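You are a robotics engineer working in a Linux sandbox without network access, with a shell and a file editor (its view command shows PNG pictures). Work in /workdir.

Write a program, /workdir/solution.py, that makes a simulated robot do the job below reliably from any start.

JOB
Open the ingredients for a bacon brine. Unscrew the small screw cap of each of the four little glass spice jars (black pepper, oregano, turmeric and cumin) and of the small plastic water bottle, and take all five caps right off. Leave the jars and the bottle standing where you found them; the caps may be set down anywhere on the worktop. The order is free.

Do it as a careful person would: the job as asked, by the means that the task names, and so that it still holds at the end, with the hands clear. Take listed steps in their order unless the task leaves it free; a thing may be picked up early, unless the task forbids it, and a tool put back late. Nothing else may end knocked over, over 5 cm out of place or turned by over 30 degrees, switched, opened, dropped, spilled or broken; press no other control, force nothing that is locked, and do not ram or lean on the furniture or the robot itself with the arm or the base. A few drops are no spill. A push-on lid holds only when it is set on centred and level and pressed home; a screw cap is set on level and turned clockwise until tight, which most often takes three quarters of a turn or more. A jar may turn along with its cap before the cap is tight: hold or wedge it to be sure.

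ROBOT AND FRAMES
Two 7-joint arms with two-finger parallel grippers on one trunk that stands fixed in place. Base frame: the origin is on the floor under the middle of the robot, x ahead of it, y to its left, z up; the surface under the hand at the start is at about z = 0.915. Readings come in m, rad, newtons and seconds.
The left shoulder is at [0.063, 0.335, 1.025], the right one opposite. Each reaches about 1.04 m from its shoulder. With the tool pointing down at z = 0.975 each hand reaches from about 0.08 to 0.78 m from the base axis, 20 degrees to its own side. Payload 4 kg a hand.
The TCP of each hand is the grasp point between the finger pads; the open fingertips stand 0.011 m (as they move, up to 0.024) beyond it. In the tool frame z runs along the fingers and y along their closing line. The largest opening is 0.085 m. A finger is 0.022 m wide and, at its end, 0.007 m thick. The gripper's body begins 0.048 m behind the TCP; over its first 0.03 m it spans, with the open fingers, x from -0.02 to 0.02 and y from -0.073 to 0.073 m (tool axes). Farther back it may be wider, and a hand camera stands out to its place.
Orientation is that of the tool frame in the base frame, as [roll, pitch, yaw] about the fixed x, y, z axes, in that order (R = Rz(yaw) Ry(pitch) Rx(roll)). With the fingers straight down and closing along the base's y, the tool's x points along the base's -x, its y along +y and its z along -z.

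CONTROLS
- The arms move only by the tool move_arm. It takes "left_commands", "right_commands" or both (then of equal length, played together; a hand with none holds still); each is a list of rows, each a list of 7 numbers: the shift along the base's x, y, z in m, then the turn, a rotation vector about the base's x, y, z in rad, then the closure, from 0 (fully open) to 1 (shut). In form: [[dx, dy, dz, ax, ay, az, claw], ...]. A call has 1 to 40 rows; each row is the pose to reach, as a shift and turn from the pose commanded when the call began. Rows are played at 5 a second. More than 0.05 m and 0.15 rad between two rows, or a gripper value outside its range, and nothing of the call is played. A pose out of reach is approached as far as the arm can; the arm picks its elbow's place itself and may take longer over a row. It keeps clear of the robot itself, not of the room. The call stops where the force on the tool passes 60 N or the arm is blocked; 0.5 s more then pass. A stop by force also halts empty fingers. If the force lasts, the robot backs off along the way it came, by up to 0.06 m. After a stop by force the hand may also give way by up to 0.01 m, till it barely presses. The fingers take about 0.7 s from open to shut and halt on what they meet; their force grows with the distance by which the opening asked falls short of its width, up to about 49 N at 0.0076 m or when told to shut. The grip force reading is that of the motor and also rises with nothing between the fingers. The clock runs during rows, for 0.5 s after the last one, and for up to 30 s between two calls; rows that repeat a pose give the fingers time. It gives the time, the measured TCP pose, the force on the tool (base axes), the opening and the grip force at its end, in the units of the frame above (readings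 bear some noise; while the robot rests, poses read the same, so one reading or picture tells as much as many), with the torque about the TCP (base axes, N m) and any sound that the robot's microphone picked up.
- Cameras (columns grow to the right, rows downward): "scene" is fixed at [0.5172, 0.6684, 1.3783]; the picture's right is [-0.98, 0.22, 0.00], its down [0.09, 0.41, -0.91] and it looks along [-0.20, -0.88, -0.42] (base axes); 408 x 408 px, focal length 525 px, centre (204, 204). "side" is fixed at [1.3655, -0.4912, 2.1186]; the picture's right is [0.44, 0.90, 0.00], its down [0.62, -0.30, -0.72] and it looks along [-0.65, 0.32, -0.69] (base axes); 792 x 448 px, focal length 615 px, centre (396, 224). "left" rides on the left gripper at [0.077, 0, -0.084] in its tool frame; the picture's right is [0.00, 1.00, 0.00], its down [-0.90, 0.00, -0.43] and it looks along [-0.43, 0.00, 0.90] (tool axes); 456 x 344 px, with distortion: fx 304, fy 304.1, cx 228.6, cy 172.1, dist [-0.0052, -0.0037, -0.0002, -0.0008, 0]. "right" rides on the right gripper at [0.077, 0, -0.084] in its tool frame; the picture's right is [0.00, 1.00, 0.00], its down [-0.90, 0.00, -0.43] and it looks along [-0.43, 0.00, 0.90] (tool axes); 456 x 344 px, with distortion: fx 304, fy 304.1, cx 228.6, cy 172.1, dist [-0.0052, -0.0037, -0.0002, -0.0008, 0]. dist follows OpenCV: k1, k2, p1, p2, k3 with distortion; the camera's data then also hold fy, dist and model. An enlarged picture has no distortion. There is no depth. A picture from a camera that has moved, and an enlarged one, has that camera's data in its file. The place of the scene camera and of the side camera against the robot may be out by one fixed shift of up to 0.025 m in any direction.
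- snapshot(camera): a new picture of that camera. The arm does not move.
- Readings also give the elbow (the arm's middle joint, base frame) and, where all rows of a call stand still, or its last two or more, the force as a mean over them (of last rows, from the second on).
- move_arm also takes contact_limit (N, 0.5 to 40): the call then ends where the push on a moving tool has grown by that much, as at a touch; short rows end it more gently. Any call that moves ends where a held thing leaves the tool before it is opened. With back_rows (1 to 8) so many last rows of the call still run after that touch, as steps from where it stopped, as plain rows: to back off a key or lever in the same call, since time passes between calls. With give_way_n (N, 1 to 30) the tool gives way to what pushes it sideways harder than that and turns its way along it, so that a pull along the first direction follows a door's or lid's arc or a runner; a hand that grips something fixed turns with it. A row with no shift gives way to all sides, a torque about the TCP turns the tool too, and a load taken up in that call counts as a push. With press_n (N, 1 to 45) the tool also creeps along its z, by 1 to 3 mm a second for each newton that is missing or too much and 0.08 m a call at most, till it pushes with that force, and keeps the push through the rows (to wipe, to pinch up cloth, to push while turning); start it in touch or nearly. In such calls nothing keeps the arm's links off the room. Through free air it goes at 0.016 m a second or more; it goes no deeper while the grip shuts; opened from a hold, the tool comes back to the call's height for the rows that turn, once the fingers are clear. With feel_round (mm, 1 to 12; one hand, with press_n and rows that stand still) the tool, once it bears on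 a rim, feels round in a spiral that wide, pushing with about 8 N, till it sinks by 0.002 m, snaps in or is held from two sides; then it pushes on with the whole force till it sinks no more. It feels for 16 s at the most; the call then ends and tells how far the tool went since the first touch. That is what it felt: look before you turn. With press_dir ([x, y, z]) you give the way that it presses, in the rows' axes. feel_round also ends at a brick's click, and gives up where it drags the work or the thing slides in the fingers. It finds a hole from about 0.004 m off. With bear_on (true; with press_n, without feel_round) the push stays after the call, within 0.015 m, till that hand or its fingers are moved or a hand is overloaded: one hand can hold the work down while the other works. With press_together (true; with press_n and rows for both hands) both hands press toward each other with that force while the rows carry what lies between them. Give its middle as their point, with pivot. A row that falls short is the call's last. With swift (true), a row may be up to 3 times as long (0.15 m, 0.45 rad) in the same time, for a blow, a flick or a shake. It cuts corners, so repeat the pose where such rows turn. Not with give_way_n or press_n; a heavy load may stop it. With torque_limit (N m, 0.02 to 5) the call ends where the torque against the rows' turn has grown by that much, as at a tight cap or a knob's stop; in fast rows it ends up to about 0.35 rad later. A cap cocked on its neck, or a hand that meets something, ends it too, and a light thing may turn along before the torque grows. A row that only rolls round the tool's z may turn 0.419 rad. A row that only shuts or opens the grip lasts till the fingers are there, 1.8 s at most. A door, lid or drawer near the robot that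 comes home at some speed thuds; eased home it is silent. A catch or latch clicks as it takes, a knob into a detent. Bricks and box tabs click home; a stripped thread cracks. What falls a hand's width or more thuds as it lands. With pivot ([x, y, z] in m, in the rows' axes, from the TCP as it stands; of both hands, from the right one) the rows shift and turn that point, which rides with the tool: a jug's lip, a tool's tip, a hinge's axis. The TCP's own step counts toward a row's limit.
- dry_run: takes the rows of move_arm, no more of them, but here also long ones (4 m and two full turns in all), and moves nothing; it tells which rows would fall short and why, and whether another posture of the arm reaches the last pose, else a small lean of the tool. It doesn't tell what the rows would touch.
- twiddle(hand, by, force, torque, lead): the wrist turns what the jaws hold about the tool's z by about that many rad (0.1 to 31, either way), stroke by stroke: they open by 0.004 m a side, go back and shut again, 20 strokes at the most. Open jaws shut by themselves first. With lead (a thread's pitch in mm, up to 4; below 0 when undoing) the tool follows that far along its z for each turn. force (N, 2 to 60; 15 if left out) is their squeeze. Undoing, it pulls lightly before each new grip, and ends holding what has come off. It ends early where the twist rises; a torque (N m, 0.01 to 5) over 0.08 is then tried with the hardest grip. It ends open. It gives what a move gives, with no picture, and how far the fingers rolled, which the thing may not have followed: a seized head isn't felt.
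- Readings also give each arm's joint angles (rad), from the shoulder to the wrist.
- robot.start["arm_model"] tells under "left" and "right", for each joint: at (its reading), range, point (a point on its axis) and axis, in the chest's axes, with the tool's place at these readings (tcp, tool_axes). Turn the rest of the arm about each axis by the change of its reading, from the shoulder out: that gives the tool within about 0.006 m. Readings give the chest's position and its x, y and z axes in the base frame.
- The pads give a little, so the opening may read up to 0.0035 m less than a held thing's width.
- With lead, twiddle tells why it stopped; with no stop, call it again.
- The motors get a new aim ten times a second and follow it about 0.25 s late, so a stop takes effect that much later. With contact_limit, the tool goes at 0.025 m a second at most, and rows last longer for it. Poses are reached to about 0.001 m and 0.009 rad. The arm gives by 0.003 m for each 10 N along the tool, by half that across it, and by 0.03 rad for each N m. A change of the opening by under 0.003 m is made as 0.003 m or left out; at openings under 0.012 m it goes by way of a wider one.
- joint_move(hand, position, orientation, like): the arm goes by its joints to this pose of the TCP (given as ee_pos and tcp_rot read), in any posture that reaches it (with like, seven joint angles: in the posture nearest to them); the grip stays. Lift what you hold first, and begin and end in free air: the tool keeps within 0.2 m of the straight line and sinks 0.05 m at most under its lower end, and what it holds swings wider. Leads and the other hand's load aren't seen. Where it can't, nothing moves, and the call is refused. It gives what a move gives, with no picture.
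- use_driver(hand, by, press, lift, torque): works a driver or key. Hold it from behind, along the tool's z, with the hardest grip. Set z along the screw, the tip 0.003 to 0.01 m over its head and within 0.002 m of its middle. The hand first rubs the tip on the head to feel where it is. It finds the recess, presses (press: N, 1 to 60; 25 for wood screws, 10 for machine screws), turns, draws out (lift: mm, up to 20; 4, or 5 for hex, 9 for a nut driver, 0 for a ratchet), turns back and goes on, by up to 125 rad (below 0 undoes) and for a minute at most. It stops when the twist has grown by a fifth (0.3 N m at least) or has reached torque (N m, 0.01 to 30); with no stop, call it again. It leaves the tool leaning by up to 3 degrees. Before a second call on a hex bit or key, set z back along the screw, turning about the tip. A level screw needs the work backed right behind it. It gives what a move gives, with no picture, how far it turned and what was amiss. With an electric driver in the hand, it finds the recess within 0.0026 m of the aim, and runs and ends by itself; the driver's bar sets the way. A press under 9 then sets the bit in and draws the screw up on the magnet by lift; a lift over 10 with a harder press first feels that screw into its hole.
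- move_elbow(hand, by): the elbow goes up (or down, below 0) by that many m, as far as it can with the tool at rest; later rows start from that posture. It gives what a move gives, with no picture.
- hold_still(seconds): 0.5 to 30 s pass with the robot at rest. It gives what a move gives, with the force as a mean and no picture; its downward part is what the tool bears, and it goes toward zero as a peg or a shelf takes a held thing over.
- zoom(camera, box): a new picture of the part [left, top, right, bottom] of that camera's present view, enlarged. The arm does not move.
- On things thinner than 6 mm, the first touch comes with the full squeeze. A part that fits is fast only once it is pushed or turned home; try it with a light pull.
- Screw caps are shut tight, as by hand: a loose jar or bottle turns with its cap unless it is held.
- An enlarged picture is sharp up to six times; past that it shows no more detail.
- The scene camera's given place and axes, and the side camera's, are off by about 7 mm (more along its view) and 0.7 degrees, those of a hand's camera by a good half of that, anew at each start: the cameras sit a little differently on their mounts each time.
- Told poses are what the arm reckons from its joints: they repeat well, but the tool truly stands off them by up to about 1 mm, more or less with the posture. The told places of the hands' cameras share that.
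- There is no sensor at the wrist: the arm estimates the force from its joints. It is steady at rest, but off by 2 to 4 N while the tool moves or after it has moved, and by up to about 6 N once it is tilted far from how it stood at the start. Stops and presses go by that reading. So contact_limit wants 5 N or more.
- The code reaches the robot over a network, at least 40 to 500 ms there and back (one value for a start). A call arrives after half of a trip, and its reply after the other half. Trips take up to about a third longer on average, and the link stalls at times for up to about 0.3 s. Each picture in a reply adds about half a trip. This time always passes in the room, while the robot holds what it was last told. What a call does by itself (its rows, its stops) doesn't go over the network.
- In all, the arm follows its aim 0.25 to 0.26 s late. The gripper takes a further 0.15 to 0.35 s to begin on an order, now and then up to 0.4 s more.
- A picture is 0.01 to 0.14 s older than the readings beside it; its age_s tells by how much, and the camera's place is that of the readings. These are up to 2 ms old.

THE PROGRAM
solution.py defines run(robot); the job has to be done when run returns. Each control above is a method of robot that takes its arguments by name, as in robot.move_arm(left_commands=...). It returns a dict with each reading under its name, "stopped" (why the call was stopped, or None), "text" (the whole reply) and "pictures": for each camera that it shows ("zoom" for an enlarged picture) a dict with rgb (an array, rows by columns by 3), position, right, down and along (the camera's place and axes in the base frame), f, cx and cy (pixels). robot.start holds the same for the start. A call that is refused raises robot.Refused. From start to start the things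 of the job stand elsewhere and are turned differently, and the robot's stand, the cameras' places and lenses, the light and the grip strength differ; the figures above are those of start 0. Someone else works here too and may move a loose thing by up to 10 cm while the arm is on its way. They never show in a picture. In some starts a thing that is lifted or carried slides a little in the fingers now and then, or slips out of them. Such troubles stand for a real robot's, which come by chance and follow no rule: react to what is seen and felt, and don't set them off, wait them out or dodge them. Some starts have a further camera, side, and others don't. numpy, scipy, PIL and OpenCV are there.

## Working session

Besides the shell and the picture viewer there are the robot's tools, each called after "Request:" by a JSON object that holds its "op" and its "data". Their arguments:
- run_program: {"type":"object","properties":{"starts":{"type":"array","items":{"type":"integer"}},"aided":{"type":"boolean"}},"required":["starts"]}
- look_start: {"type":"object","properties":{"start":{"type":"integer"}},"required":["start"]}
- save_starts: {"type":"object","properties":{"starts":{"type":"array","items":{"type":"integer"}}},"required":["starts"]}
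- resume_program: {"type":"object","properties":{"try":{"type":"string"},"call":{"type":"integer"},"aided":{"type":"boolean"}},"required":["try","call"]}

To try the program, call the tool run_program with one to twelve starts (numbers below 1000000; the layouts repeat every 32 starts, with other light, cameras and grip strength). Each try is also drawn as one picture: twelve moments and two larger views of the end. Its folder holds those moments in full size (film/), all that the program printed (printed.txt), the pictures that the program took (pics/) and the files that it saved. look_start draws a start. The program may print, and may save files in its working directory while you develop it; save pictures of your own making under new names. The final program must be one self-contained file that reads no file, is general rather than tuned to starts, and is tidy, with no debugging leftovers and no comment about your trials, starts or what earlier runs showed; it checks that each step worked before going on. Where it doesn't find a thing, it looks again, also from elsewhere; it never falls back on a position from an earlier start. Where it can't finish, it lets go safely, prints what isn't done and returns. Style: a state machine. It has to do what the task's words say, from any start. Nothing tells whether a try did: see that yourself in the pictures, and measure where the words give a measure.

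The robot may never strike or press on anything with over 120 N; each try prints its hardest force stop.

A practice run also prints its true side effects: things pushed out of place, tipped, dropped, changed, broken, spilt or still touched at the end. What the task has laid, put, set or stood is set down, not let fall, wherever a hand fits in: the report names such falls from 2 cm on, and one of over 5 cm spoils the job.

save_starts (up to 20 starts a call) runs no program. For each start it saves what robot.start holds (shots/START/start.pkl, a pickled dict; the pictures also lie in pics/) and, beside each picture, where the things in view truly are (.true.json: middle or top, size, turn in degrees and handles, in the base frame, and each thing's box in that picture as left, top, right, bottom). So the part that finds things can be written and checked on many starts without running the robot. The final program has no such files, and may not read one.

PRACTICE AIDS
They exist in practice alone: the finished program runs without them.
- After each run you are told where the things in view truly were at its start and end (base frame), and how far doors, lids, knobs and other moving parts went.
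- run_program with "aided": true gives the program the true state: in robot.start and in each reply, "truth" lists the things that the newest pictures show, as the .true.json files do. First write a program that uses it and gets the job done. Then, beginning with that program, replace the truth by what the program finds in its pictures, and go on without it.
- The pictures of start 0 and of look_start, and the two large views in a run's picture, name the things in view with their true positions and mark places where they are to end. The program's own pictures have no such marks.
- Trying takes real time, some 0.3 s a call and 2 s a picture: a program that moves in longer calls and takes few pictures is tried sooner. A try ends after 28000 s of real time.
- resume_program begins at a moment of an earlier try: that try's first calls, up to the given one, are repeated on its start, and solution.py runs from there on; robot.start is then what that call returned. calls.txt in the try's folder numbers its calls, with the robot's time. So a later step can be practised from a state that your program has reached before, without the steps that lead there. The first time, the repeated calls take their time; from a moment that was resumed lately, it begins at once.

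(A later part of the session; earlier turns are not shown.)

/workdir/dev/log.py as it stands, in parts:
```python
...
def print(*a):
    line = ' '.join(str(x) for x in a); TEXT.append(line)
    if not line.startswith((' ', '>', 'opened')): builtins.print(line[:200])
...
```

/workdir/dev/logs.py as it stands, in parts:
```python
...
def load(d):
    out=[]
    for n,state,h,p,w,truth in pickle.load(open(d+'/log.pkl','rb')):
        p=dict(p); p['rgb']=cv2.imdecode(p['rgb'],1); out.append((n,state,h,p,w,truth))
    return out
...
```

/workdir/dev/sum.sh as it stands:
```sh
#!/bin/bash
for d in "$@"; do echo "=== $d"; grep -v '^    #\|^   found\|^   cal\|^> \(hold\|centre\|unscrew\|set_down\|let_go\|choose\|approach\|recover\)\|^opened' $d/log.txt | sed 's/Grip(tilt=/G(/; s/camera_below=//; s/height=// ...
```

Request:
{"op": "run_program", "data": {"starts": [312,313,314,315,316,317,318,319,320,321,322,323], "aided": true}}

```text
start 312: the program ran to its end; ended at 959 s after 460 calls; force stops 0; side effects: none; picture: runs/012_start312/film.png
truly, at the start (base frame, m): spice jar middle [0.485, -0.009, 0.965], turned -54.0 degrees; spice jar middle [0.602, 0.145, 0.965], turned -168.0 degrees; spice jar middle [0.678, 0.103, 0.965], turned -158.0 degrees; spice jar middle [0.57, -0.078, 0.965], turned 97.0 degrees; water bottle middle [0.456, -0.098, 1.021], turned 64.0 degrees; lid middle [0.456, -0.098, 1.125], turned 64.0 degrees; lid middle [0.485, -0.009, 1.009], turned -54.0 degrees; lid middle [0.602, 0.145, 1.009], turned -168.0 degrees; lid middle [0.57, -0.078, 1.009], turned 97.0 degrees; lid middle [0.678, 0.103, 1.009], turned -158.0 degrees
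truly, at the end (base frame, m): spice jar middle [0.484, -0.009, 0.965], turned -54.0 degrees; spice jar middle [0.602, 0.147, 0.965], turned -166.0 degrees; spice jar middle [0.678, 0.104, 0.965], turned -157.0 degrees; spice jar middle [0.569, -0.078, 0.965], turned 97.0 degrees; water bottle middle [0.455, -0.097, 1.021], turned 64.0 degrees
FAKE target green-capped spice jar at [0.68, 0.1] by [-0.025 -0.017] skip 1
approach: the green-capped spice jar at [0.65, 0.09] has moved
FAKE cap orange cap at [0.61, -0.01] by [ 0.064 -0.021] skip 1
All five caps are off and lie on the worktop.

start 313: the program ran to its end; ended at 894 s after 456 calls; force stops 0; side effects: none; picture: runs/012_start313/film.png
truly, at the start (base frame, m): spice jar middle [0.619, 0.013, 0.965], turned 53.0 degrees; spice jar middle [0.624, 0.322, 0.965], turned -119.0 degrees; spice jar middle [0.689, 0.099, 0.965], turned 9.0 degrees; spice jar middle [0.622, -0.216, 0.965], turned -130.0 degrees; water bottle middle [0.67, -0.304, 1.021], turned -122.0 degrees; lid middle [0.619, 0.013, 1.009], turned 53.0 degrees; lid middle [0.622, -0.216, 1.009], turned -130.0 degrees; lid middle [0.67, -0.304, 1.125], turned -122.0 degrees; lid middle [0.689, 0.099, 1.009], turned 9.0 degrees; lid middle [0.624, 0.322, 1.009], turned -119.0 degrees
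truly, at the end (base frame, m): spice jar middle [0.62, 0.015, 0.965], turned 53.0 degrees; spice jar middle [0.624, 0.324, 0.965], turned -116.0 degrees; spice jar middle [0.69, 0.099, 0.965], turned 9.0 degrees; spice jar middle [0.623, -0.216, 0.965], turned -130.0 degrees; water bottle middle [0.671, -0.303, 1.021], turned -121.0 degrees
truly, parts that move: disposer button slides from 0 (shut) to 6 (open) mm: -0 at the start, -0 to -0 on the way, -0 at the end
FAKE target yellow-capped spice jar at [0.62, -0.21] by [-0.02   0.004] skip 1
approach: the yellow-capped spice jar at [0.6, -0.21] has moved
FAKE target yellow-capped spice jar at [0.62, -0.21] by [0.021 0.043] skip 1
approach: the yellow-capped spice jar at [0.64, -0.17] has moved
All five caps are off and lie on the worktop.

start 314: the program ran to its end; ended at 961 s after 468 calls; force stops 0; side effects: none; picture: runs/012_start314/film.png
truly, at the start (base frame, m): spice jar middle [0.584, -0.088, 0.965], turned -37.0 degrees; spice jar middle [0.673, 0.242, 0.965], turned -48.0 degrees; spice jar middle [0.52, 0.126, 0.965], turned 54.0 degrees; spice jar middle [0.683, -0.242, 0.965], turned 164.0 degrees; water bottle middle [0.582, -0.429, 1.021], turned 129.0 degrees; lid middle [0.52, 0.126, 1.009], turned 54.0 degrees; lid middle [0.584, -0.088, 1.009], turned -37.0 degrees; lid middle [0.582, -0.429, 1.125], turned 129.0 degrees; lid middle [0.673, 0.242, 1.009], turned -48.0 degrees; lid middle [0.683, -0.242, 1.009], turned 164.0 degrees
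truly, at the end (base frame, m): spice jar middle [0.584, -0.091, 0.965], turned -39.0 degrees; spice jar middle [0.67, 0.243, 0.965], turned -45.0 degrees; spice jar middle [0.52, 0.126, 0.965], turned 54.0 degrees; spice jar middle [0.683, -0.244, 0.965], turned 162.0 degrees; water bottle middle [0.581, -0.43, 1.021], turned 129.0 degrees
truly, parts that move: disposer button slides from 0 (shut) to 6 (open) mm: -0 at the start, -0 to -0 on the way, -0 at the end
FAKE target yellow-capped spice jar at [0.68, -0.24] by [-0.071 -0.041] skip 1
approach: the yellow-capped spice jar at [0.61, -0.28] has moved
approach: no clear way for the left arm
FAKE cap yellow cap at [0.7, -0.34] by [0.026 0.012] skip 1
approach: the yellow cap at [0.73, -0.33] has moved
All five caps are off and lie on the worktop.

start 315: the program ran to its end; ended at 879 s after 444 calls; force stops 0; side effects: none; picture: runs/012_start315/film.png
truly, at the start (base frame, m): spice jar middle [0.55, -0.107, 0.965], turned 89.0 degrees; spice jar middle [0.397, 0.127, 0.965], turned 69.0 degrees; spice jar middle [0.631, 0.06, 0.965], turned -164.0 degrees; spice jar middle [0.384, -0.186, 0.965], turned 30.0 degrees; water bottle middle [0.571, -0.323, 1.021], turned 65.0 degrees; lid middle [0.397, 0.127, 1.009], turned 69.0 degrees; lid middle [0.384, -0.186, 1.009], turned 30.0 degrees; lid middle [0.571, -0.323, 1.125], turned 65.0 degrees; lid middle [0.55, -0.107, 1.009], turned 89.0 degrees; lid middle [0.631, 0.06, 1.009], turned -164.0 degrees
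truly, at the end (base frame, m): spice jar middle [0.55, -0.107, 0.965], turned 89.0 degrees; spice jar middle [0.397, 0.126, 0.965], turned 69.0 degrees; spice jar middle [0.631, 0.06, 0.965], turned -164.0 degrees; spice jar middle [0.383, -0.186, 0.965], turned 29.0 degrees; water bottle middle [0.571, -0.323, 1.021], turned 65.0 degrees
truly, parts that move: disposer button slides from 0 (shut) to 6 (open) mm: -0 at the start, -0 to -0 on the way, -0 at the end
FAKE target orange-capped spice jar at [0.55, -0.11] by [0.016 0.008] skip 1
approach: the orange-capped spice jar at [0.57, -0.1] has moved
FAKE target green-capped spice jar at [0.63, 0.06] by [-0.052 -0.057] skip 1
approach: the green-capped spice jar at [0.58, 0.0] has moved
All five caps are off and lie on the worktop.

start 316: the program ran to its end; ended at 1166 s after 516 calls; force stops 0; side effects: none; picture: runs/012_start316/film.png
truly, at the start (base frame, m): spice jar middle [0.469, -0.117, 0.965], turned -1.0 degrees; spice jar middle [0.431, 0.243, 0.965], turned -30.0 degrees; spice jar middle [0.615, 0.074, 0.965], turned 18.0 degrees; spice jar middle [0.548, -0.166, 0.965], turned 90.0 degrees; water bottle middle [0.544, -0.342, 1.021], turned 88.0 degrees; lid middle [0.431, 0.243, 1.009], turned -30.0 degrees; lid middle [0.544, -0.342, 1.125], turned 88.0 degrees; lid middle [0.469, -0.117, 1.009], turned -1.0 degrees; lid middle [0.615, 0.074, 1.009], turned 18.0 degrees; lid middle [0.548, -0.166, 1.009], turned 90.0 degrees
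truly, at the end (base frame, m): spice jar middle [0.469, -0.118, 0.965], turned -2.0 degrees; spice jar middle [0.43, 0.243, 0.965], turned -29.0 degrees; spice jar middle [0.615, 0.074, 0.965], turned 18.0 degrees; spice jar middle [0.547, -0.166, 0.965], turned 90.0 degrees; water bottle middle [0.544, -0.343, 1.021], turned 88.0 degrees
truly, parts that move: disposer button slides from 0 (shut) to 6 (open) mm: -0 at the start, -0 to -0 on the way, -0 at the end
FAKE target yellow-capped spice jar at [0.55, -0.17] by [0.071 0.015] skip 1
approach: the yellow-capped spice jar at [0.62, -0.15] has moved
FAKE cap green cap at [0.67, 0.16] by [ 0.034 -0.074] skip 0
approach: the green cap at [0.7, 0.09] has moved
All five caps are off and lie on the worktop.

start 317: the program ran to its end; ended at 967 s after 423 calls; force stops 0; side effects: none; picture: runs/012_start317/film.png
truly, at the start (base frame, m): spice jar middle [0.435, -0.125, 0.965], turned 83.0 degrees; spice jar middle [0.564, 0.249, 0.965], turned 103.0 degrees; spice jar middle [0.603, 0.008, 0.965], turned 174.0 degrees; spice jar middle [0.595, -0.274, 0.965], turned -105.0 degrees; water bottle middle [0.451, -0.398, 1.021], turned -96.0 degrees; lid middle [0.451, -0.398, 1.125], turned -96.0 degrees; lid middle [0.435, -0.125, 1.009], turned 83.0 degrees; lid middle [0.603, 0.008, 1.009], turned 174.0 degrees; lid middle [0.564, 0.249, 1.009], turned 103.0 degrees; lid middle [0.595, -0.274, 1.009], turned -105.0 degrees
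truly, at the end (base frame, m): spice jar middle [0.436, -0.125, 0.965], turned 83.0 degrees; spice jar middle [0.564, 0.249, 0.965], turned 103.0 degrees; spice jar middle [0.603, 0.009, 0.965], turned 175.0 degrees; spice jar middle [0.595, -0.273, 0.965], turned -105.0 degrees; water bottle middle [0.451, -0.398, 1.021], turned -96.0 degrees
truly, parts that move: disposer button slides from 0 (shut) to 6 (open) mm: -0 at the start, -0 to -0 on the way, -0 at the end
FAKE target yellow-capped water bottle at [0.45, -0.4] by [0.    0.099] skip 1
approach: the yellow-capped water bottle at [0.45, -0.3] has moved
FAKE cap yellow cap at [0.61, -0.17] by [-0.032 -0.023] skip 0
approach: the yellow cap at [0.58, -0.2] has moved
All five caps are off and lie on the worktop.

start 318: the program ran to its end; ended at 890 s after 405 calls; force stops 0; side effects: none; picture: runs/012_start318/film.png
truly, at the start (base frame, m): spice jar middle [0.518, -0.027, 0.965], turned 44.0 degrees; spice jar middle [0.488, 0.235, 0.965], turned 151.0 degrees; spice jar middle [0.402, 0.145, 0.965], turned 26.0 degrees; spice jar middle [0.394, -0.208, 0.965], turned -97.0 degrees; water bottle middle [0.574, -0.305, 1.021], turned 32.0 degrees; lid middle [0.394, -0.208, 1.009], turned -97.0 degrees; lid middle [0.402, 0.145, 1.009], turned 26.0 degrees; lid middle [0.488, 0.235, 1.009], turned 151.0 degrees; lid middle [0.574, -0.305, 1.125], turned 32.0 degrees; lid middle [0.518, -0.027, 1.009], turned 44.0 degrees
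truly, at the end (base frame, m): spice jar middle [0.518, -0.027, 0.965], turned 45.0 degrees; spice jar middle [0.489, 0.236, 0.965], turned 151.0 degrees; spice jar middle [0.402, 0.145, 0.965], turned 26.0 degrees; spice jar middle [0.395, -0.207, 0.965], turned -96.0 degrees; water bottle middle [0.573, -0.306, 1.021], turned 32.0 degrees; lid middle [0.474, -0.388, 0.921], turned -29.0 degrees; lid middle [0.472, 0.334, 0.924], turned 111.0 degrees
FAKE target green-capped spice jar at [0.4, 0.15] by [ 0.091 -0.021] skip 1
approach: the green-capped spice jar at [0.49, 0.12] has moved
FAKE open yellow-capped spice jar at [0.39, -0.21] by [ 0.015 -0.012] skip 0
All five caps are off and lie on the worktop.

start 319: the program ran to its end; ended at 865 s after 446 calls; force stops 0; side effects: none; picture: runs/012_start319/film.png
truly, at the start (base frame, m): spice jar middle [0.413, -0.082, 0.965], turned -109.0 degrees; spice jar middle [0.56, 0.31, 0.965], turned -118.0 degrees; spice jar middle [0.447, 0.076, 0.965], turned -177.0 degrees; spice jar middle [0.639, -0.153, 0.965], turned -10.0 degrees; water bottle middle [0.464, -0.22, 1.021], turned 92.0 degrees; lid middle [0.464, -0.22, 1.125], turned 92.0 degrees; lid middle [0.413, -0.082, 1.009], turned -109.0 degrees; lid middle [0.447, 0.076, 1.009], turned -177.0 degrees; lid middle [0.56, 0.31, 1.009], turned -118.0 degrees; lid middle [0.639, -0.153, 1.009], turned -10.0 degrees
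truly, at the end (base frame, m): spice jar middle [0.413, -0.083, 0.965], turned -109.0 degrees; spice jar middle [0.56, 0.309, 0.965], turned -119.0 degrees; spice jar middle [0.446, 0.076, 0.965], turned -177.0 degrees; spice jar middle [0.638, -0.153, 0.965], turned -10.0 degrees; water bottle middle [0.463, -0.22, 1.021], turned 92.0 degrees
FAKE target orange-capped spice jar at [0.41, -0.08] by [0.062 0.006] skip 1
approach: the orange-capped spice jar at [0.47, -0.08] has moved
FAKE cap yellow cap at [0.53, -0.33] by [ 0.046 -0.056] skip 1
approach: the yellow cap at [0.57, -0.39] has moved
All five caps are off and lie on the worktop.

start 320: the program ran to its end; ended at 1056 s after 486 calls; force stops 0; side effects: none; picture: runs/012_start320/film.png
truly, at the start (base frame, m): spice jar middle [0.572, 0.018, 0.965], turned 99.0 degrees; spice jar middle [0.553, 0.199, 0.965], turned 115.0 degrees; spice jar middle [0.413, 0.073, 0.965], turned 102.0 degrees; spice jar middle [0.584, -0.138, 0.965], turned 63.0 degrees; water bottle middle [0.359, -0.216, 1.021], turned 74.0 degrees; lid middle [0.359, -0.216, 1.125], turned 74.0 degrees; lid middle [0.413, 0.073, 1.009], turned 102.0 degrees; lid middle [0.553, 0.199, 1.009], turned 115.0 degrees; lid middle [0.584, -0.138, 1.009], turned 63.0 degrees; lid middle [0.572, 0.018, 1.009], turned 99.0 degrees
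truly, at the end (base frame, m): spice jar middle [0.572, 0.018, 0.965], turned 98.0 degrees; spice jar middle [0.553, 0.2, 0.965], turned 115.0 degrees; spice jar middle [0.411, 0.073, 0.965], turned 101.0 degrees; spice jar middle [0.584, -0.139, 0.965], turned 63.0 degrees; water bottle middle [0.358, -0.216, 1.021], turned 74.0 degrees; lid middle [0.422, -0.327, 0.921], turned -31.0 degrees
FAKE target yellow-capped spice jar at [0.58, -0.14] by [-0.029 -0.024] skip 0
approach: the yellow-capped spice jar at [0.55, -0.16] has moved
centre: the yellow-capped spice jar at [0.58, -0.14] isn't under the hand
FAKE target yellow-capped water bottle at [0.36, -0.22] by [ 0.002 -0.02 ] skip 1
approach: the yellow-capped water bottle at [0.36, -0.24] has moved
All five caps are off and lie on the worktop.

start 321: the program ran to its end; ended at 906 s after 447 calls; force stops 0; side effects: none; picture: runs/012_start321/film.png
truly, at the start (base frame, m): spice jar middle [0.504, -0.006, 0.965], turned 97.0 degrees; spice jar middle [0.467, 0.33, 0.965], turned 56.0 degrees; spice jar middle [0.387, 0.213, 0.965], turned 35.0 degrees; spice jar middle [0.32, -0.126, 0.965], turned 118.0 degrees; water bottle middle [0.514, -0.259, 1.021], turned 135.0 degrees; lid middle [0.32, -0.126, 1.009], turned 118.0 degrees; lid middle [0.387, 0.213, 1.009], turned 35.0 degrees; lid middle [0.514, -0.259, 1.125], turned 135.0 degrees; lid middle [0.504, -0.006, 1.009], turned 97.0 degrees; lid middle [0.467, 0.33, 1.009], turned 56.0 degrees
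truly, at the end (base frame, m): spice jar middle [0.504, -0.006, 0.965], turned 97.0 degrees; spice jar middle [0.466, 0.329, 0.965], turned 57.0 degrees; spice jar middle [0.387, 0.213, 0.965], turned 35.0 degrees; spice jar middle [0.32, -0.126, 0.965], turned 118.0 degrees; water bottle middle [0.514, -0.259, 1.021], turned 135.0 degrees; lid middle [0.452, 0.403, 0.924], turned -3.0 degrees; lid middle [0.415, -0.342, 0.921], turned 74.0 degrees
FAKE target green-capped spice jar at [0.39, 0.21] by [-0.024 -0.004] skip 1
approach: the green-capped spice jar at [0.36, 0.21] has moved
FAKE open yellow-capped spice jar at [0.47, 0.33] by [-0.004 -0.033] skip 1
approach: the yellow-capped spice jar at [0.46, 0.3] has moved
All five caps are off and lie on the worktop.

start 322: the program ran to its end; ended at 849 s after 436 calls; force stops 0; side effects: none; picture: runs/012_start322/film.png
truly, at the start (base frame, m): spice jar middle [0.644, -0.048, 0.965], turned -58.0 degrees; spice jar middle [0.594, 0.296, 0.965], turned -94.0 degrees; spice jar middle [0.548, 0.084, 0.965], turned -44.0 degrees; spice jar middle [0.602, -0.166, 0.965], turned 111.0 degrees; water bottle middle [0.662, -0.264, 1.021], turned -161.0 degrees; lid middle [0.548, 0.084, 1.009], turned -44.0 degrees; lid middle [0.602, -0.166, 1.009], turned 111.0 degrees; lid middle [0.662, -0.264, 1.125], turned -161.0 degrees; lid middle [0.594, 0.296, 1.009], turned -94.0 degrees; lid middle [0.644, -0.048, 1.009], turned -58.0 degrees
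truly, at the end (base frame, m): spice jar middle [0.644, -0.048, 0.965], turned -58.0 degrees; spice jar middle [0.594, 0.295, 0.965], turned -94.0 degrees; spice jar middle [0.547, 0.085, 0.965], turned -44.0 degrees; spice jar middle [0.601, -0.165, 0.965], turned 114.0 degrees; water bottle middle [0.662, -0.264, 1.021], turned -161.0 degrees
FAKE target yellow-capped water bottle at [0.66, -0.26] by [-0.045 -0.08 ] skip 0
approach: the yellow-capped water bottle at [0.61, -0.34] has moved
FAKE cap green cap at [0.67, -0.13] by [ 0.077 -0.004] skip 1
approach: the green cap at [0.75, -0.14] has moved
All five caps are off and lie on the worktop.

start 323: the program ran to its end; ended at 877 s after 443 calls; force stops 0; side effects: none; picture: runs/012_start323/film.png
truly, at the start (base frame, m): spice jar middle [0.37, -0.058, 0.965], turned -88.0 degrees; spice jar middle [0.38, 0.169, 0.965], turned 88.0 degrees; spice jar middle [0.469, 0.082, 0.965], turned -127.0 degrees; spice jar middle [0.561, -0.125, 0.965], turned 83.0 degrees; water bottle middle [0.496, -0.311, 1.021], turned -88.0 degrees; lid middle [0.38, 0.169, 1.009], turned 88.0 degrees; lid middle [0.496, -0.311, 1.125], turned -88.0 degrees; lid middle [0.469, 0.082, 1.009], turned -127.0 degrees; lid middle [0.37, -0.058, 1.009], turned -88.0 degrees; lid middle [0.561, -0.125, 1.009], turned 83.0 degrees
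truly, at the end (base frame, m): spice jar middle [0.37, -0.058, 0.965], turned -88.0 degrees; spice jar middle [0.38, 0.17, 0.965], turned 109.0 degrees; spice jar middle [0.469, 0.082, 0.965], turned -126.0 degrees; spice jar middle [0.561, -0.124, 0.965], turned 84.0 degrees; water bottle middle [0.496, -0.311, 1.021], turned -89.0 degrees; lid middle [0.514, -0.41, 0.921], turned -149.0 degrees
FAKE target yellow-capped spice jar at [0.38, 0.17] by [ 0.049 -0.007] skip 0
approach: the yellow-capped spice jar at [0.43, 0.16] has moved
FAKE cap orange cap at [0.47, -0.02] by [ 0.039 -0.006] skip 1
approach: the orange cap at [0.5, -0.03] has moved
All five caps are off and lie on the worktop.
```

```bash
cd /workdir; dev/sum.sh runs/012_start323 | cut -c1-180 | head -30; python3 - <<'E'
import sys; sys.path.insert(0,'dev')
from logs import *
for n,state,h,p,w,truth in load('runs/012_start323'):
    for t in truth:
        if t['name']=='spice jar' and abs(t['centre'][0]-0.38)<0.02 and abs(t['centre'][1]-0.169)<0.02: print(n,state,t['centre'],t['yaw'],end=' | ')
E
echo; awk '/plan.*0.38, 0.17/{f=1} f{print; c++} c>45{exit}' runs/012_start323/log.txt | cut -c1-170;  grep -B8 "isn't under" runs/012_start320/log.txt | cut -c1-170; grep -B8 "no clear way" runs/012_start314/log.txt | cut -c1-270
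```

```text
=== runs/012_start323
> survey t=0 call 0
  TRUTH at #5 spice jar [ 0.37  -0.058  0.965] -88.0
  TRUTH at #5 spice jar [0.38  0.169 0.965] 88.0
  TRUTH at #5 spice jar [0.469 0.082 0.965] -127.0
  TRUTH at #5 spice jar [ 0.561 -0.125  0.965] 83.0
  TRUTH at #5 water bottle [ 0.496 -0.311  1.021] -88.0
   plan green-capped spice jar at [0.47, 0.08] left G(0.3, False, 0.042, 0.003) az 20 b1 lean 0.00 stroke [340. 420.] score 3.26
   centred [0.4689 0.0826] [([0.469, 0.082, 1.01], -127.0)]
FAKE target yellow-capped spice jar at [0.38, 0.17] by [ 0.049 -0.007] skip 0
   plan yellow-capped spice jar at [0.43, 0.16] left G(0.42, False, 0.036, 0.008) az 270 b1 lean 0.00 stroke [ 60. 120.] score 3.67
approach: the yellow-capped spice jar at [0.43, 0.16] has moved
> survey t=198 call 96
   cpu 5.2
   plan orange-capped spice jar at [0.37, -0.06] right G(0.3, False, 0.042, 0.003) az 90 b1 lean 0.00 stroke [230. 310.] score 3.55
   centred [ 0.371  -0.0581] [([0.37, -0.058, 1.009], -88.0)]
FAKE cap orange cap at [0.47, -0.02] by [ 0.039 -0.006] skip 1
   plan yellow-capped spice jar at [0.56, -0.12] left G(0.3, False, 0.042, 0.003) az 10 b1 lean 0.00 stroke [330. 410.] score 3.92
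approach: the orange cap at [0.5, -0.03] has moved
> survey t=418 call 204
   cpu 6.8
   plan yellow-capped water bottle at [0.5, -0.31] left G(0.3, False, 0.085, 0.008) az 280 b1 lean 0.00 stroke [230. 330.] score 4.00
   centred [ 0.4961 -0.3114] [([0.496, -0.311, 1.125], -88.0)]
   plan yellow-capped spice jar at [0.38, 0.17] left G(0.42, False, 0.036, 0.008) az 270 b1 lean 0.00 stroke [ 60. 120.] score 3.59
   centred [0.3792 0.169 ] [([0.379, 0.169, 1.009], 87.0)]
   plan yellow-capped spice jar at [0.56, -0.12] left G(0.3, False, 0.042, 0.003) az 10 b1 lean 0.00 stroke [330. 410.] score 3.92
   centred [ 0.5599 -0.1236] [([0.561, -0.124, 1.009], 84.0)]
> survey t=812 call 420
   cpu 6.4
> finish t=878 call 443
5 survey [0.38, 0.169, 0.965] 88.0 | 8 survey [0.38, 0.169, 0.965] 88.0 | 11 survey [0.38, 0.169, 0.965] 88.0 | 16 survey [0.38, 0.169, 0.965] 88.0 | 19 survey [0.38, 0.169, 0.965] 88.0 | 22 survey [0.38, 0.169, 0.965] 88.0 | 31 approach [0.38, 0.169, 0.965] 88.0 | 33 approach [0.38, 0.169, 0.965] 88.0 | 36 approach [0.38, 0.169, 0.965] 88.0 | 38 approach [0.38, 0.169, 0.965] 88.0 | 41 approach [0.38, 0.169, 0.965] 88.0 | 43 approach [0.38, 0.169, 0.965] 88.0 | 50 centre [0.38, 0.169, 0.965] 88.0 | 53 centre [0.38, 0.169, 0.965] 88.0 | 80 set_down [0.38, 0.169, 0.965] 88.0 | 93 approach [0.38, 0.169, 0.965] 88.0 | 95 approach [0.38, 0.169, 0.965] 88.0 | 101 survey [0.38, 0.169, 0.965] 88.0 | 104 survey [0.38, 0.169, 0.965] 88.0 | 107 survey [0.38, 0.169, 0.965] 88.0 | 112 survey [0.38, 0.169, 0.965] 88.0 | 115 survey [0.38, 0.169, 0.965] 88.0 | 118 survey [0.38, 0.169, 0.965] 88.0 | 128 approach [0.38, 0.169, 0.965] 88.0 | 130 approach [0.38, 0.169, 0.965] 88.0 | 133 approach [0.38, 0.169, 0.965] 88.0 | 135 approach [0.38, 0.169, 0.965] 88.0 | 138 approach [0.38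, 0.169, 0.965] 88.0 | 140 approach [0.38, 0.169, 0.965] 88.0 | 147 centre [0.38, 0.169, 0.965] 88.0 | 150 centre [0.38, 0.169, 0.965] 88.0 | 177 set_down [0.38, 0.169, 0.965] 88.0 | 194 approach [0.38, 0.169, 0.965] 88.0 | 196 approach [0.38, 0.169, 0.965] 88.0 | 199 approach [0.38, 0.169, 0.965] 88.0 | 201 approach [0.38, 0.169, 0.965] 88.0 | 209 survey [0.38, 0.169, 0.965] 88.0 | 212 survey [0.38, 0.169, 0.965] 88.0 | 215 survey [0.38, 0.169, 0.965] 88.0 | 221 survey [0.38, 0.169, 0.965] 88.0 | 224 survey [0.38, 0.169, 0.965] 88.0 | 227 survey [0.38, 0.169, 0.965] 88.0 | 236 approach [0.38, 0.169, 0.965] 88.0 | 238 approach [0.38, 0.169, 0.965] 88.0 | 241 approach [0.38, 0.169, 0.965] 88.0 | 243 approach [0.38, 0.169, 0.965] 88.0 | 246 approach [0.38, 0.169, 0.965] 88.0 | 248 approach [0.38, 0.169, 0.965] 88.0 | 255 centre [0.38, 0.169, 0.965] 88.0 | 258 centre [0.38, 0.169, 0.965] 88.0 | 281 set_down [0.38, 0.169, 0.965] 88.0 | 293 approach [0.38, 0.169, 0.965] 88.0 | 295 approach [0.38, 0.169, 0.965] 88.0 | 298 approach [0.38, 0.169, 0.965] 88.0 | 300 approach [0.38, 0.169, 0.965] 88.0 | 303 approach [0.38, 0.169, 0.965] 88.0 | 305 approach [0.38, 0.169, 0.965] 88.0 | 312 centre [0.379, 0.169, 0.965] 87.0 | 315 centre [0.379, 0.169, 0.965] 87.0 | 353 set_down [0.38, 0.17, 0.965] 109.0 | 366 approach [0.38, 0.17, 0.965] 109.0 | 368 approach [0.38, 0.17, 0.965] 109.0 | 371 approach [0.38, 0.17, 0.965] 109.0 | 373 approach [0.38, 0.17, 0.965] 109.0 | 376 approach [0.38, 0.17, 0.965] 109.0 | 378 approach [0.38, 0.17, 0.965] 109.0 | 385 centre [0.38, 0.17, 0.965] 109.0 | 388 centre [0.38, 0.17, 0.965] 109.0 | 415 set_down [0.38, 0.17, 0.965] 109.0 | 425 survey [0.38, 0.17, 0.965] 109.0 | 428 survey [0.38, 0.17, 0.965] 109.0 | 431 survey [0.38, 0.17, 0.965] 109.0 | 436 survey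 [0.38, 0.17, 0.965] 109.0 | 439 survey [0.38, 0.17, 0.965] 109.0 | 442 survey [0.38, 0.17, 0.965] 109.0 | 
   plan yellow-capped spice jar at [0.38, 0.17] left Grip(tilt=0.42, camera_below=False, height=0.036, setback=0.008) az 270 b1 lean 0.00 stroke [ 60. 120.] score 3.59
> approach t=587 call 286
    #287 590s move_ l n1 [0.4905, -0.2807, 1.2099] F [-1.0, 0.5, 1.9] Mz 0.04 w 0.0631 0.0 q [0.67, 0.48, -0.04, 1.4, 1.68, -0.64, -1.45] EXTRA ['head pan, tilt: [-0.138,
    #288 594s joint l n0 [0.3803, 0.2003, 1.2096] F [-1.0, -0.2, 0.0] Mz 0.04 w 0.0631 0.0 q [-0.45, 0.14, 0.0, 1.77, 2.13, -1.81, -1.06] EXTRA ['head pan, tilt: [-0.138,
    #289 596s move_ r n1 [0.4198, -0.4199, 1.36] F [-3.3, -0.8, -2.1] Mz 0.13 w 0.0851 0.1 q [-0.75, -0.26, 0.01, 1.4, -0.64, 1.41, 0.8] EXTRA ['head pan, tilt: [-0.138, 
    #290 599s joint r n0 [0.493, -0.0918, 1.248] F [-1.5, -1.1, 0.8] Mz -0.08 w 0.0851 0.0 q [-0.04, 0.26, -0.01, 1.31, -0.94, 1.56, 0.35] EXTRA ['head pan, tilt: [-0.138
    #296 604s move_ l n5 [0.3793, 0.2004, 1.0575] F [0.1, 1.7, 1.4] Mz 0.01 w 0.0631 0.0 q [-0.45, 0.36, 0.0, 2.06, 2.17, -1.53, -0.63] EXTRA ['head pan, tilt: [-0.138, 0
    #301 612s move_ l n22 [0.3801, 0.2001, 0.9513] F [0.6, 2.4, 1.7] Mz -0.04 w 0.0631 0.1 q [-0.45, 0.61, 0.0, 2.16, 2.13, -1.34, -0.34] EXTRA ['head pan, tilt: [-0.138,
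> hold t=614 call 305
    #306 615s move_ l n3 [0.3796, 0.1771, 0.9509] F [-0.8, 1.3, 1.4] Mz 0.04 w 0.0631 0.0 q [-0.41, 0.6, -0.02, 2.19, 2.08, -1.3, -0.34] EXTRA ['head pan, tilt: [-0.138, 
    #307 617s move_ l n1 [0.3796, 0.1778, 0.951] F [0.0, 1.4, 1.4] Mz -0.04 w 0.0429 51.2 q [-0.41, 0.6, -0.02, 2.19, 2.08, -1.3, -0.34] EXTRA ['head pan, tilt: [-0.138, 
> centre t=617 call 307
    #308 619s move_ r n1 [0.4932, -0.0923, 1.2483] F [-1.6, 0.9, -0.3] Mz -0.18 w 0.0551 0.0 q [-0.04, 0.27, -0.02, 1.31, -0.94, 1.57, 0.35] EXTRA ['head pan, tilt: [-0.1
    #309 622s joint r n0 [0.38, 0.1698, 1.2097] F [-1.8, 0.0, -1.4] Mz 0.07 w 0.0551 0.0 q [0.99, 0.6, -0.02, 0.51, 0.01, 1.79, 1.09] EXTRA ['head pan, tilt: [-0.138, 0.7
    #310 624s move_ r n5 [0.3799, 0.1691, 1.0639] F [-1.6, 0.7, 1.0] Mz 0.07 w 0.0551 0.0 q [0.98, 0.73, -0.04, 0.73, 0.02, 1.68, 1.09] EXTRA ['head pan, tilt: [-0.138, 0
    #313 628s move_ r n8 [0.3794, 0.1686, 1.0641] F [-2.2, 0.8, -1.9] Mz -0.01 w 0.0551 0.1 q [1.05, 0.72, 0.15, 0.74, -0.1, 1.68, 0.1] EXTRA ['head pan, tilt: [-0.138, 0
    #316 630s move_ r n1 [0.3787, 0.1691, 1.0478] F [-2.2, -0.1, 0.5] Mz 0.12 w 0.0551 0.1 q [1.05, 0.72, 0.14, 0.8, -0.1, 1.62, 0.1] EXTRA ['head pan, tilt: [-0.138, 0.7
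    #317 631s move_ r n5 [0.3789, 0.1691, 1.0236] F [-1.9, 0.9, -0.5] Mz 0.06 w 0.0551 0.1 q [1.07, 0.72, 0.18, 0.88, -0.12, 1.55, 0.12] EXTRA ['head pan, tilt: [-0.138, 
    #318 632s move_ r n1 [0.379, 0.169, 1.0239] F [-1.9, 0.9, -0.6] Mz 0.07 w 0.0551 0.0 q [1.07, 0.72, 0.18, 0.88, -0.12, 1.55, 0.12] EXTRA ['head pan, tilt: [-0.138, 0.
   centred [0.3792 0.169 ] [([0.379, 0.169, 1.009], 87.0)]
> unscrew t=632 call 318
    #319 633s move_ r n1 [0.3792, 0.1689, 1.0241] F [-1.3, 0.4, -0.2] Mz 0.04 w 0.0384 53.1 q [1.07, 0.72, 0.18, 0.88, -0.12, 1.55, 0.12] EXTRA ['head pan, tilt: [-0.138,
    #320 636s move_ r n8 [0.3789, 0.1691, 1.0248] F [0.3, -0.9, -1.2] Mz 0.18 w 0.0384 53.2 q [0.98, 0.72, -0.05, 0.87, 0.03, 1.55, 1.07] EXTRA ['head pan, tilt: [-0.138,
    #321 637s move_ r n1 [0.3789, 0.1691, 1.0247] F [0.0, -0.7, -1.6] Mz 0.19 w 0.0513 0.1 q [0.98, 0.72, -0.05, 0.87, 0.03, 1.55, 1.08] EXTRA ['head pan, tilt: [-0.138, 
    #322 639s move_ r n8 [0.3792, 0.1692, 1.0257] F [-1.2, 0.0, 1.2] Mz 0.19 w 0.0513 0.1 q [1.06, 0.72, 0.14, 0.87, -0.1, 1.55, 0.1] EXTRA ['head pan, tilt: [-0.138, 0.7
    #323 641s move_ r n1 [0.3792, 0.1688, 1.0253] F [-1.9, -0.3, 0.0] Mz 0.14 w 0.0391 52.6 q [1.06, 0.72, 0.14, 0.87, -0.1, 1.55, 0.1] EXTRA ['head pan, tilt: [-0.138, 0
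    #324 643s move_ r n8 [0.379, 0.1689, 1.026] F [-1.7, 0.3, 0.1] Mz 0.05 w 0.0391 52.0 q [0.98, 0.72, -0.05, 0.86, 0.04, 1.56, 1.07] EXTRA ['head pan, tilt: [-0.138, 0.
    #325 644s move_ r n1 [0.3789, 0.1689, 1.0259] F [-1.9, 0.5, -0.1] Mz 0.06 w 0.0509 0.0 q [0.98, 0.72, -0.05, 0.86, 0.04, 1.56, 1.08] EXTRA ['head pan, tilt: [-0.138, 
    #326 647s move_ r n8 [0.3788, 0.1689, 1.0258] F [-2.7, -0.2, -0.9] Mz 0.04 w 0.0509 0.1 q [1.06, 0.72, 0.15, 0.87, -0.09, 1.55, 0.1] EXTRA ['head pan, tilt: [-0.138, 
    #327 648s move_ r n1 [0.3791, 0.1688, 1.0261] F [-2.6, 1.1, 0.8] Mz 0.04 w 0.0388 53.3 q [1.06, 0.72, 0.15, 0.87, -0.1, 1.56, 0.1] EXTRA ['head pan, tilt: [-0.138, 0.
    #328 650s move_ r n8 [0.3792, 0.1687, 1.0266] F [0.0, -0.6, 0.1] Mz -0.03 w 0.0388 52.5 q [0.98, 0.72, -0.06, 0.86, 0.04, 1.56, 1.08] EXTRA ['head pan, tilt: [-0.138,
    #329 651s move_ r n1 [0.3791, 0.1687, 1.0265] F [-0.2, -0.6, -0.2] Mz -0.02 w 0.0509 0.1 q [0.98, 0.72, -0.06, 0.86, 0.04, 1.56, 1.08] EXTRA ['head pan, tilt: [-0.138
    #330 654s move_ r n8 [0.3792, 0.1694, 1.0264] F [-1.7, 0.4, -1.1] Mz 0.21 w 0.0509 0.0 q [1.07, 0.72, 0.18, 0.86, -0.12, 1.56, 0.12] EXTRA ['head pan, tilt: [-0.138, 
    #331 655s move_ r n1 [0.3794, 0.1692, 1.0264] F [-1.6, 0.6, -0.6] Mz 0.2 w 0.0384 51.4 q [1.07, 0.72, 0.18, 0.86, -0.12, 1.56, 0.12] EXTRA ['head pan, tilt: [-0.138, 
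    #332 658s move_ r n8 [0.3788, 0.1694, 1.0274] F [-2.0, -0.1, -0.2] Mz -0.01 w 0.0384 51.4 q [0.98, 0.73, -0.05, 0.85, 0.04, 1.57, 1.08] EXTRA ['head pan, tilt: [-0.13
    #333 659s move_ r n1 [0.3789, 0.1695, 1.0276] F [-2.1, 0.5, -1.3] Mz 0.04 w 0.0513 0.1 q [0.98, 0.73, -0.05, 0.85, 0.04, 1.57, 1.08] EXTRA ['head pan, tilt: [-0.138, 
    #334 661s move_ r n8 [0.3791, 0.1687, 1.0277] F [-3.0, -1.8, -1.0] Mz 0.07 w 0.0513 0.1 q [1.06, 0.72, 0.14, 0.86, -0.1, 1.56, 0.1] EXTRA ['head pan, tilt: [-0.138, 0
    #335 664s move_ r n1 [0.3795, 0.1693, 1.027] F [-1.1, -0.8, 0.1] Mz 0.07 w 0.0391 52.4 q [1.06, 0.72, 0.14, 0.86, -0.1, 1.57, 0.1] EXTRA ['head pan, tilt: [-0.138, 0.
    #336 666s move_ r n8 [0.3793, 0.1694, 1.0294] F [-1.9, 2.1, -0.3] Mz 0.08 w 0.0388 49.5 q [0.98, 0.73, -0.05, 0.85, 0.04, 1.57, 1.07] EXTRA ['head pan, tilt: [-0.138,
    #337 668s move_ r n3 [0.3788, 0.1693, 1.0325] F [-1.9, 0.1, -1.2] Mz 0.09 w 0.0388 50.5 q [0.98, 0.72, -0.05, 0.84, 0.04, 1.58, 1.07] EXTRA ['head pan, tilt: [-0.138,
    #338 669s move_ r n2 [0.379, 0.1695, 1.0271] F [-2.3, 0.6, -2.7] Mz 0.12 w 0.0388 50.4 q [0.98, 0.73, -0.06, 0.86, 0.04, 1.56, 1.07] EXTRA ['head pan, tilt: [-0.138, 
    #339 670s move_ r n1 [0.3789, 0.1695, 1.0284] F [-1.8, 2.2, -1.2] Mz 0.13 w 0.0517 0.0 q [0.98, 0.73, -0.06, 0.85, 0.04, 1.56, 1.07] EXTRA ['head pan, tilt: [-0.138, 
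    #340 672s move_ r n8 [0.3787, 0.1695, 1.0277] F [-0.8, 1.4, -2.3] Mz 0.1 w 0.0517 0.0 q [1.07, 0.72, 0.18, 0.86, -0.11, 1.57, 0.11] EXTRA ['head pan, tilt: [-0.138, 0
    #341 674s move_ r n1 [0.3796, 0.1693, 1.0279] F [-0.5, 1.2, -1.3] Mz 0.18 w 0.0388 52.1 q [1.07, 0.72, 0.18, 0.86, -0.12, 1.57, 0.11] EXTRA ['head pan, tilt: [-0.138,
    #342 676s move_ r n8 [0.381, 0.1676, 1.0283] F [1.3, 1.5, -2.6] Mz -1.03 w 0.0388 51.0 q [0.98, 0.72, -0.05, 0.86, 0.04, 1.56, 1.04] EXTRA ['head pan, tilt: [-0.138, 
    #343 677s move_ r n3 [0.3799, 0.1679, 1.0329] F [0.0, -0.6, -1.6] Mz 0.08 w 0.0388 50.5 q [0.98, 0.72, -0.06, 0.84, 0.04, 1.58, 1.08] EXTRA ['head pan, tilt: [-0.138,
> hold t=195 call 77
    #78 197s move_ l n3 [0.5799, -0.136, 0.9572] F [-2.6, -1.8, 1.4] Mz 0.29 w 0.0631 0.0 q [1.09, 0.81, 0.04, 1.77, -1.13, -0.94, 0.51]  
    #79 199s move_ l n1 [0.5795, -0.136, 0.9573] F [-2.6, -1.9, 1.4] Mz 0.3 w 0.0412 54.2 q [1.09, 0.81, 0.04, 1.77, -1.13, -0.94, 0.51]  
> centre t=199 call 79
    #80 201s move_ r n1 [0.5933, -0.2202, 1.2896] F [1.3, 0.7, 1.1] Mz 0.07 w 0.0552 0.0 q [-0.06, 0.45, -0.04, 0.61, -0.44, 1.79, 0.33]  
    #81 203s joint r n0 [0.582, -0.1366, 1.2099] F [1.3, 0.6, 0.7] Mz -0.01 w 0.0552 0.0 q [0.37, 0.46, 0.04, 0.75, -0.02, 1.69, 0.18]  
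    #82 205s move_ r n5 [0.5819, -0.1366, 1.0636] F [1.5, 1.5, 1.4] Mz 0.09 w 0.0552 0.1 q [0.35, 0.62, -0.01, 0.94, 0.01, 1.59, 0.17]  
    #85 210s move_ r n11 [0.5822, -0.1389, 1.0643] F [1.8, 1.2, 0.7] Mz -0.02 w 0.0552 0.0 q [0.48, 0.62, 0.28, 0.95, -0.16, 1.6, -1.13]  
centre: the yellow-capped spice jar at [0.58, -0.14] isn't under the hand
    #259 516s move_ r n1 [0.6671, 0.2344, 0.9513] F [1.1, 1.0, -1.8] Mz 0.32 w 0.0629 0.1 q [0.44, 0.95, -0.27, 1.12, -0.87, 0.46, -1.76]  
    #260 520s move_ r n16 [0.6599, 0.2134, 1.209] F [1.5, 0.5, -1.7] Mz 0.11 w 0.0629 0.1 q [0.55, 0.76, 0.02, 0.63, -0.65, 1.03, -2.33]  
opened the yellow-capped spice jar at [0.67, 0.24]
> choose t=520 call 260
   plan yellow-capped water bottle at [0.58, -0.43] left Grip(tilt=0.3, camera_below=False, height=0.085, setback=0.008) az 330 b0 lean 0.00 stroke [280. 380.] score 4.00
> approach t=520 call 260
    #261 524s move_ l n1 [0.4198, 0.4198, 1.3597] F [1.9, -0.5, 2.3] Mz 0.08 w 0.0836 0.0 q [-0.74, -0.27, 0.02, 1.41, -0.63, 1.4, 0.8]  
    #262 534s joint r n0 [0.42, -0.4201, 1.36] F [2.1, -1.2, 0.9] Mz 0.28 w 0.0629 0.1 q [-0.76, -0.26, 0.0, 1.4, -0.64, 1.41, 0.8]  
approach: no clear way for the left arm
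```

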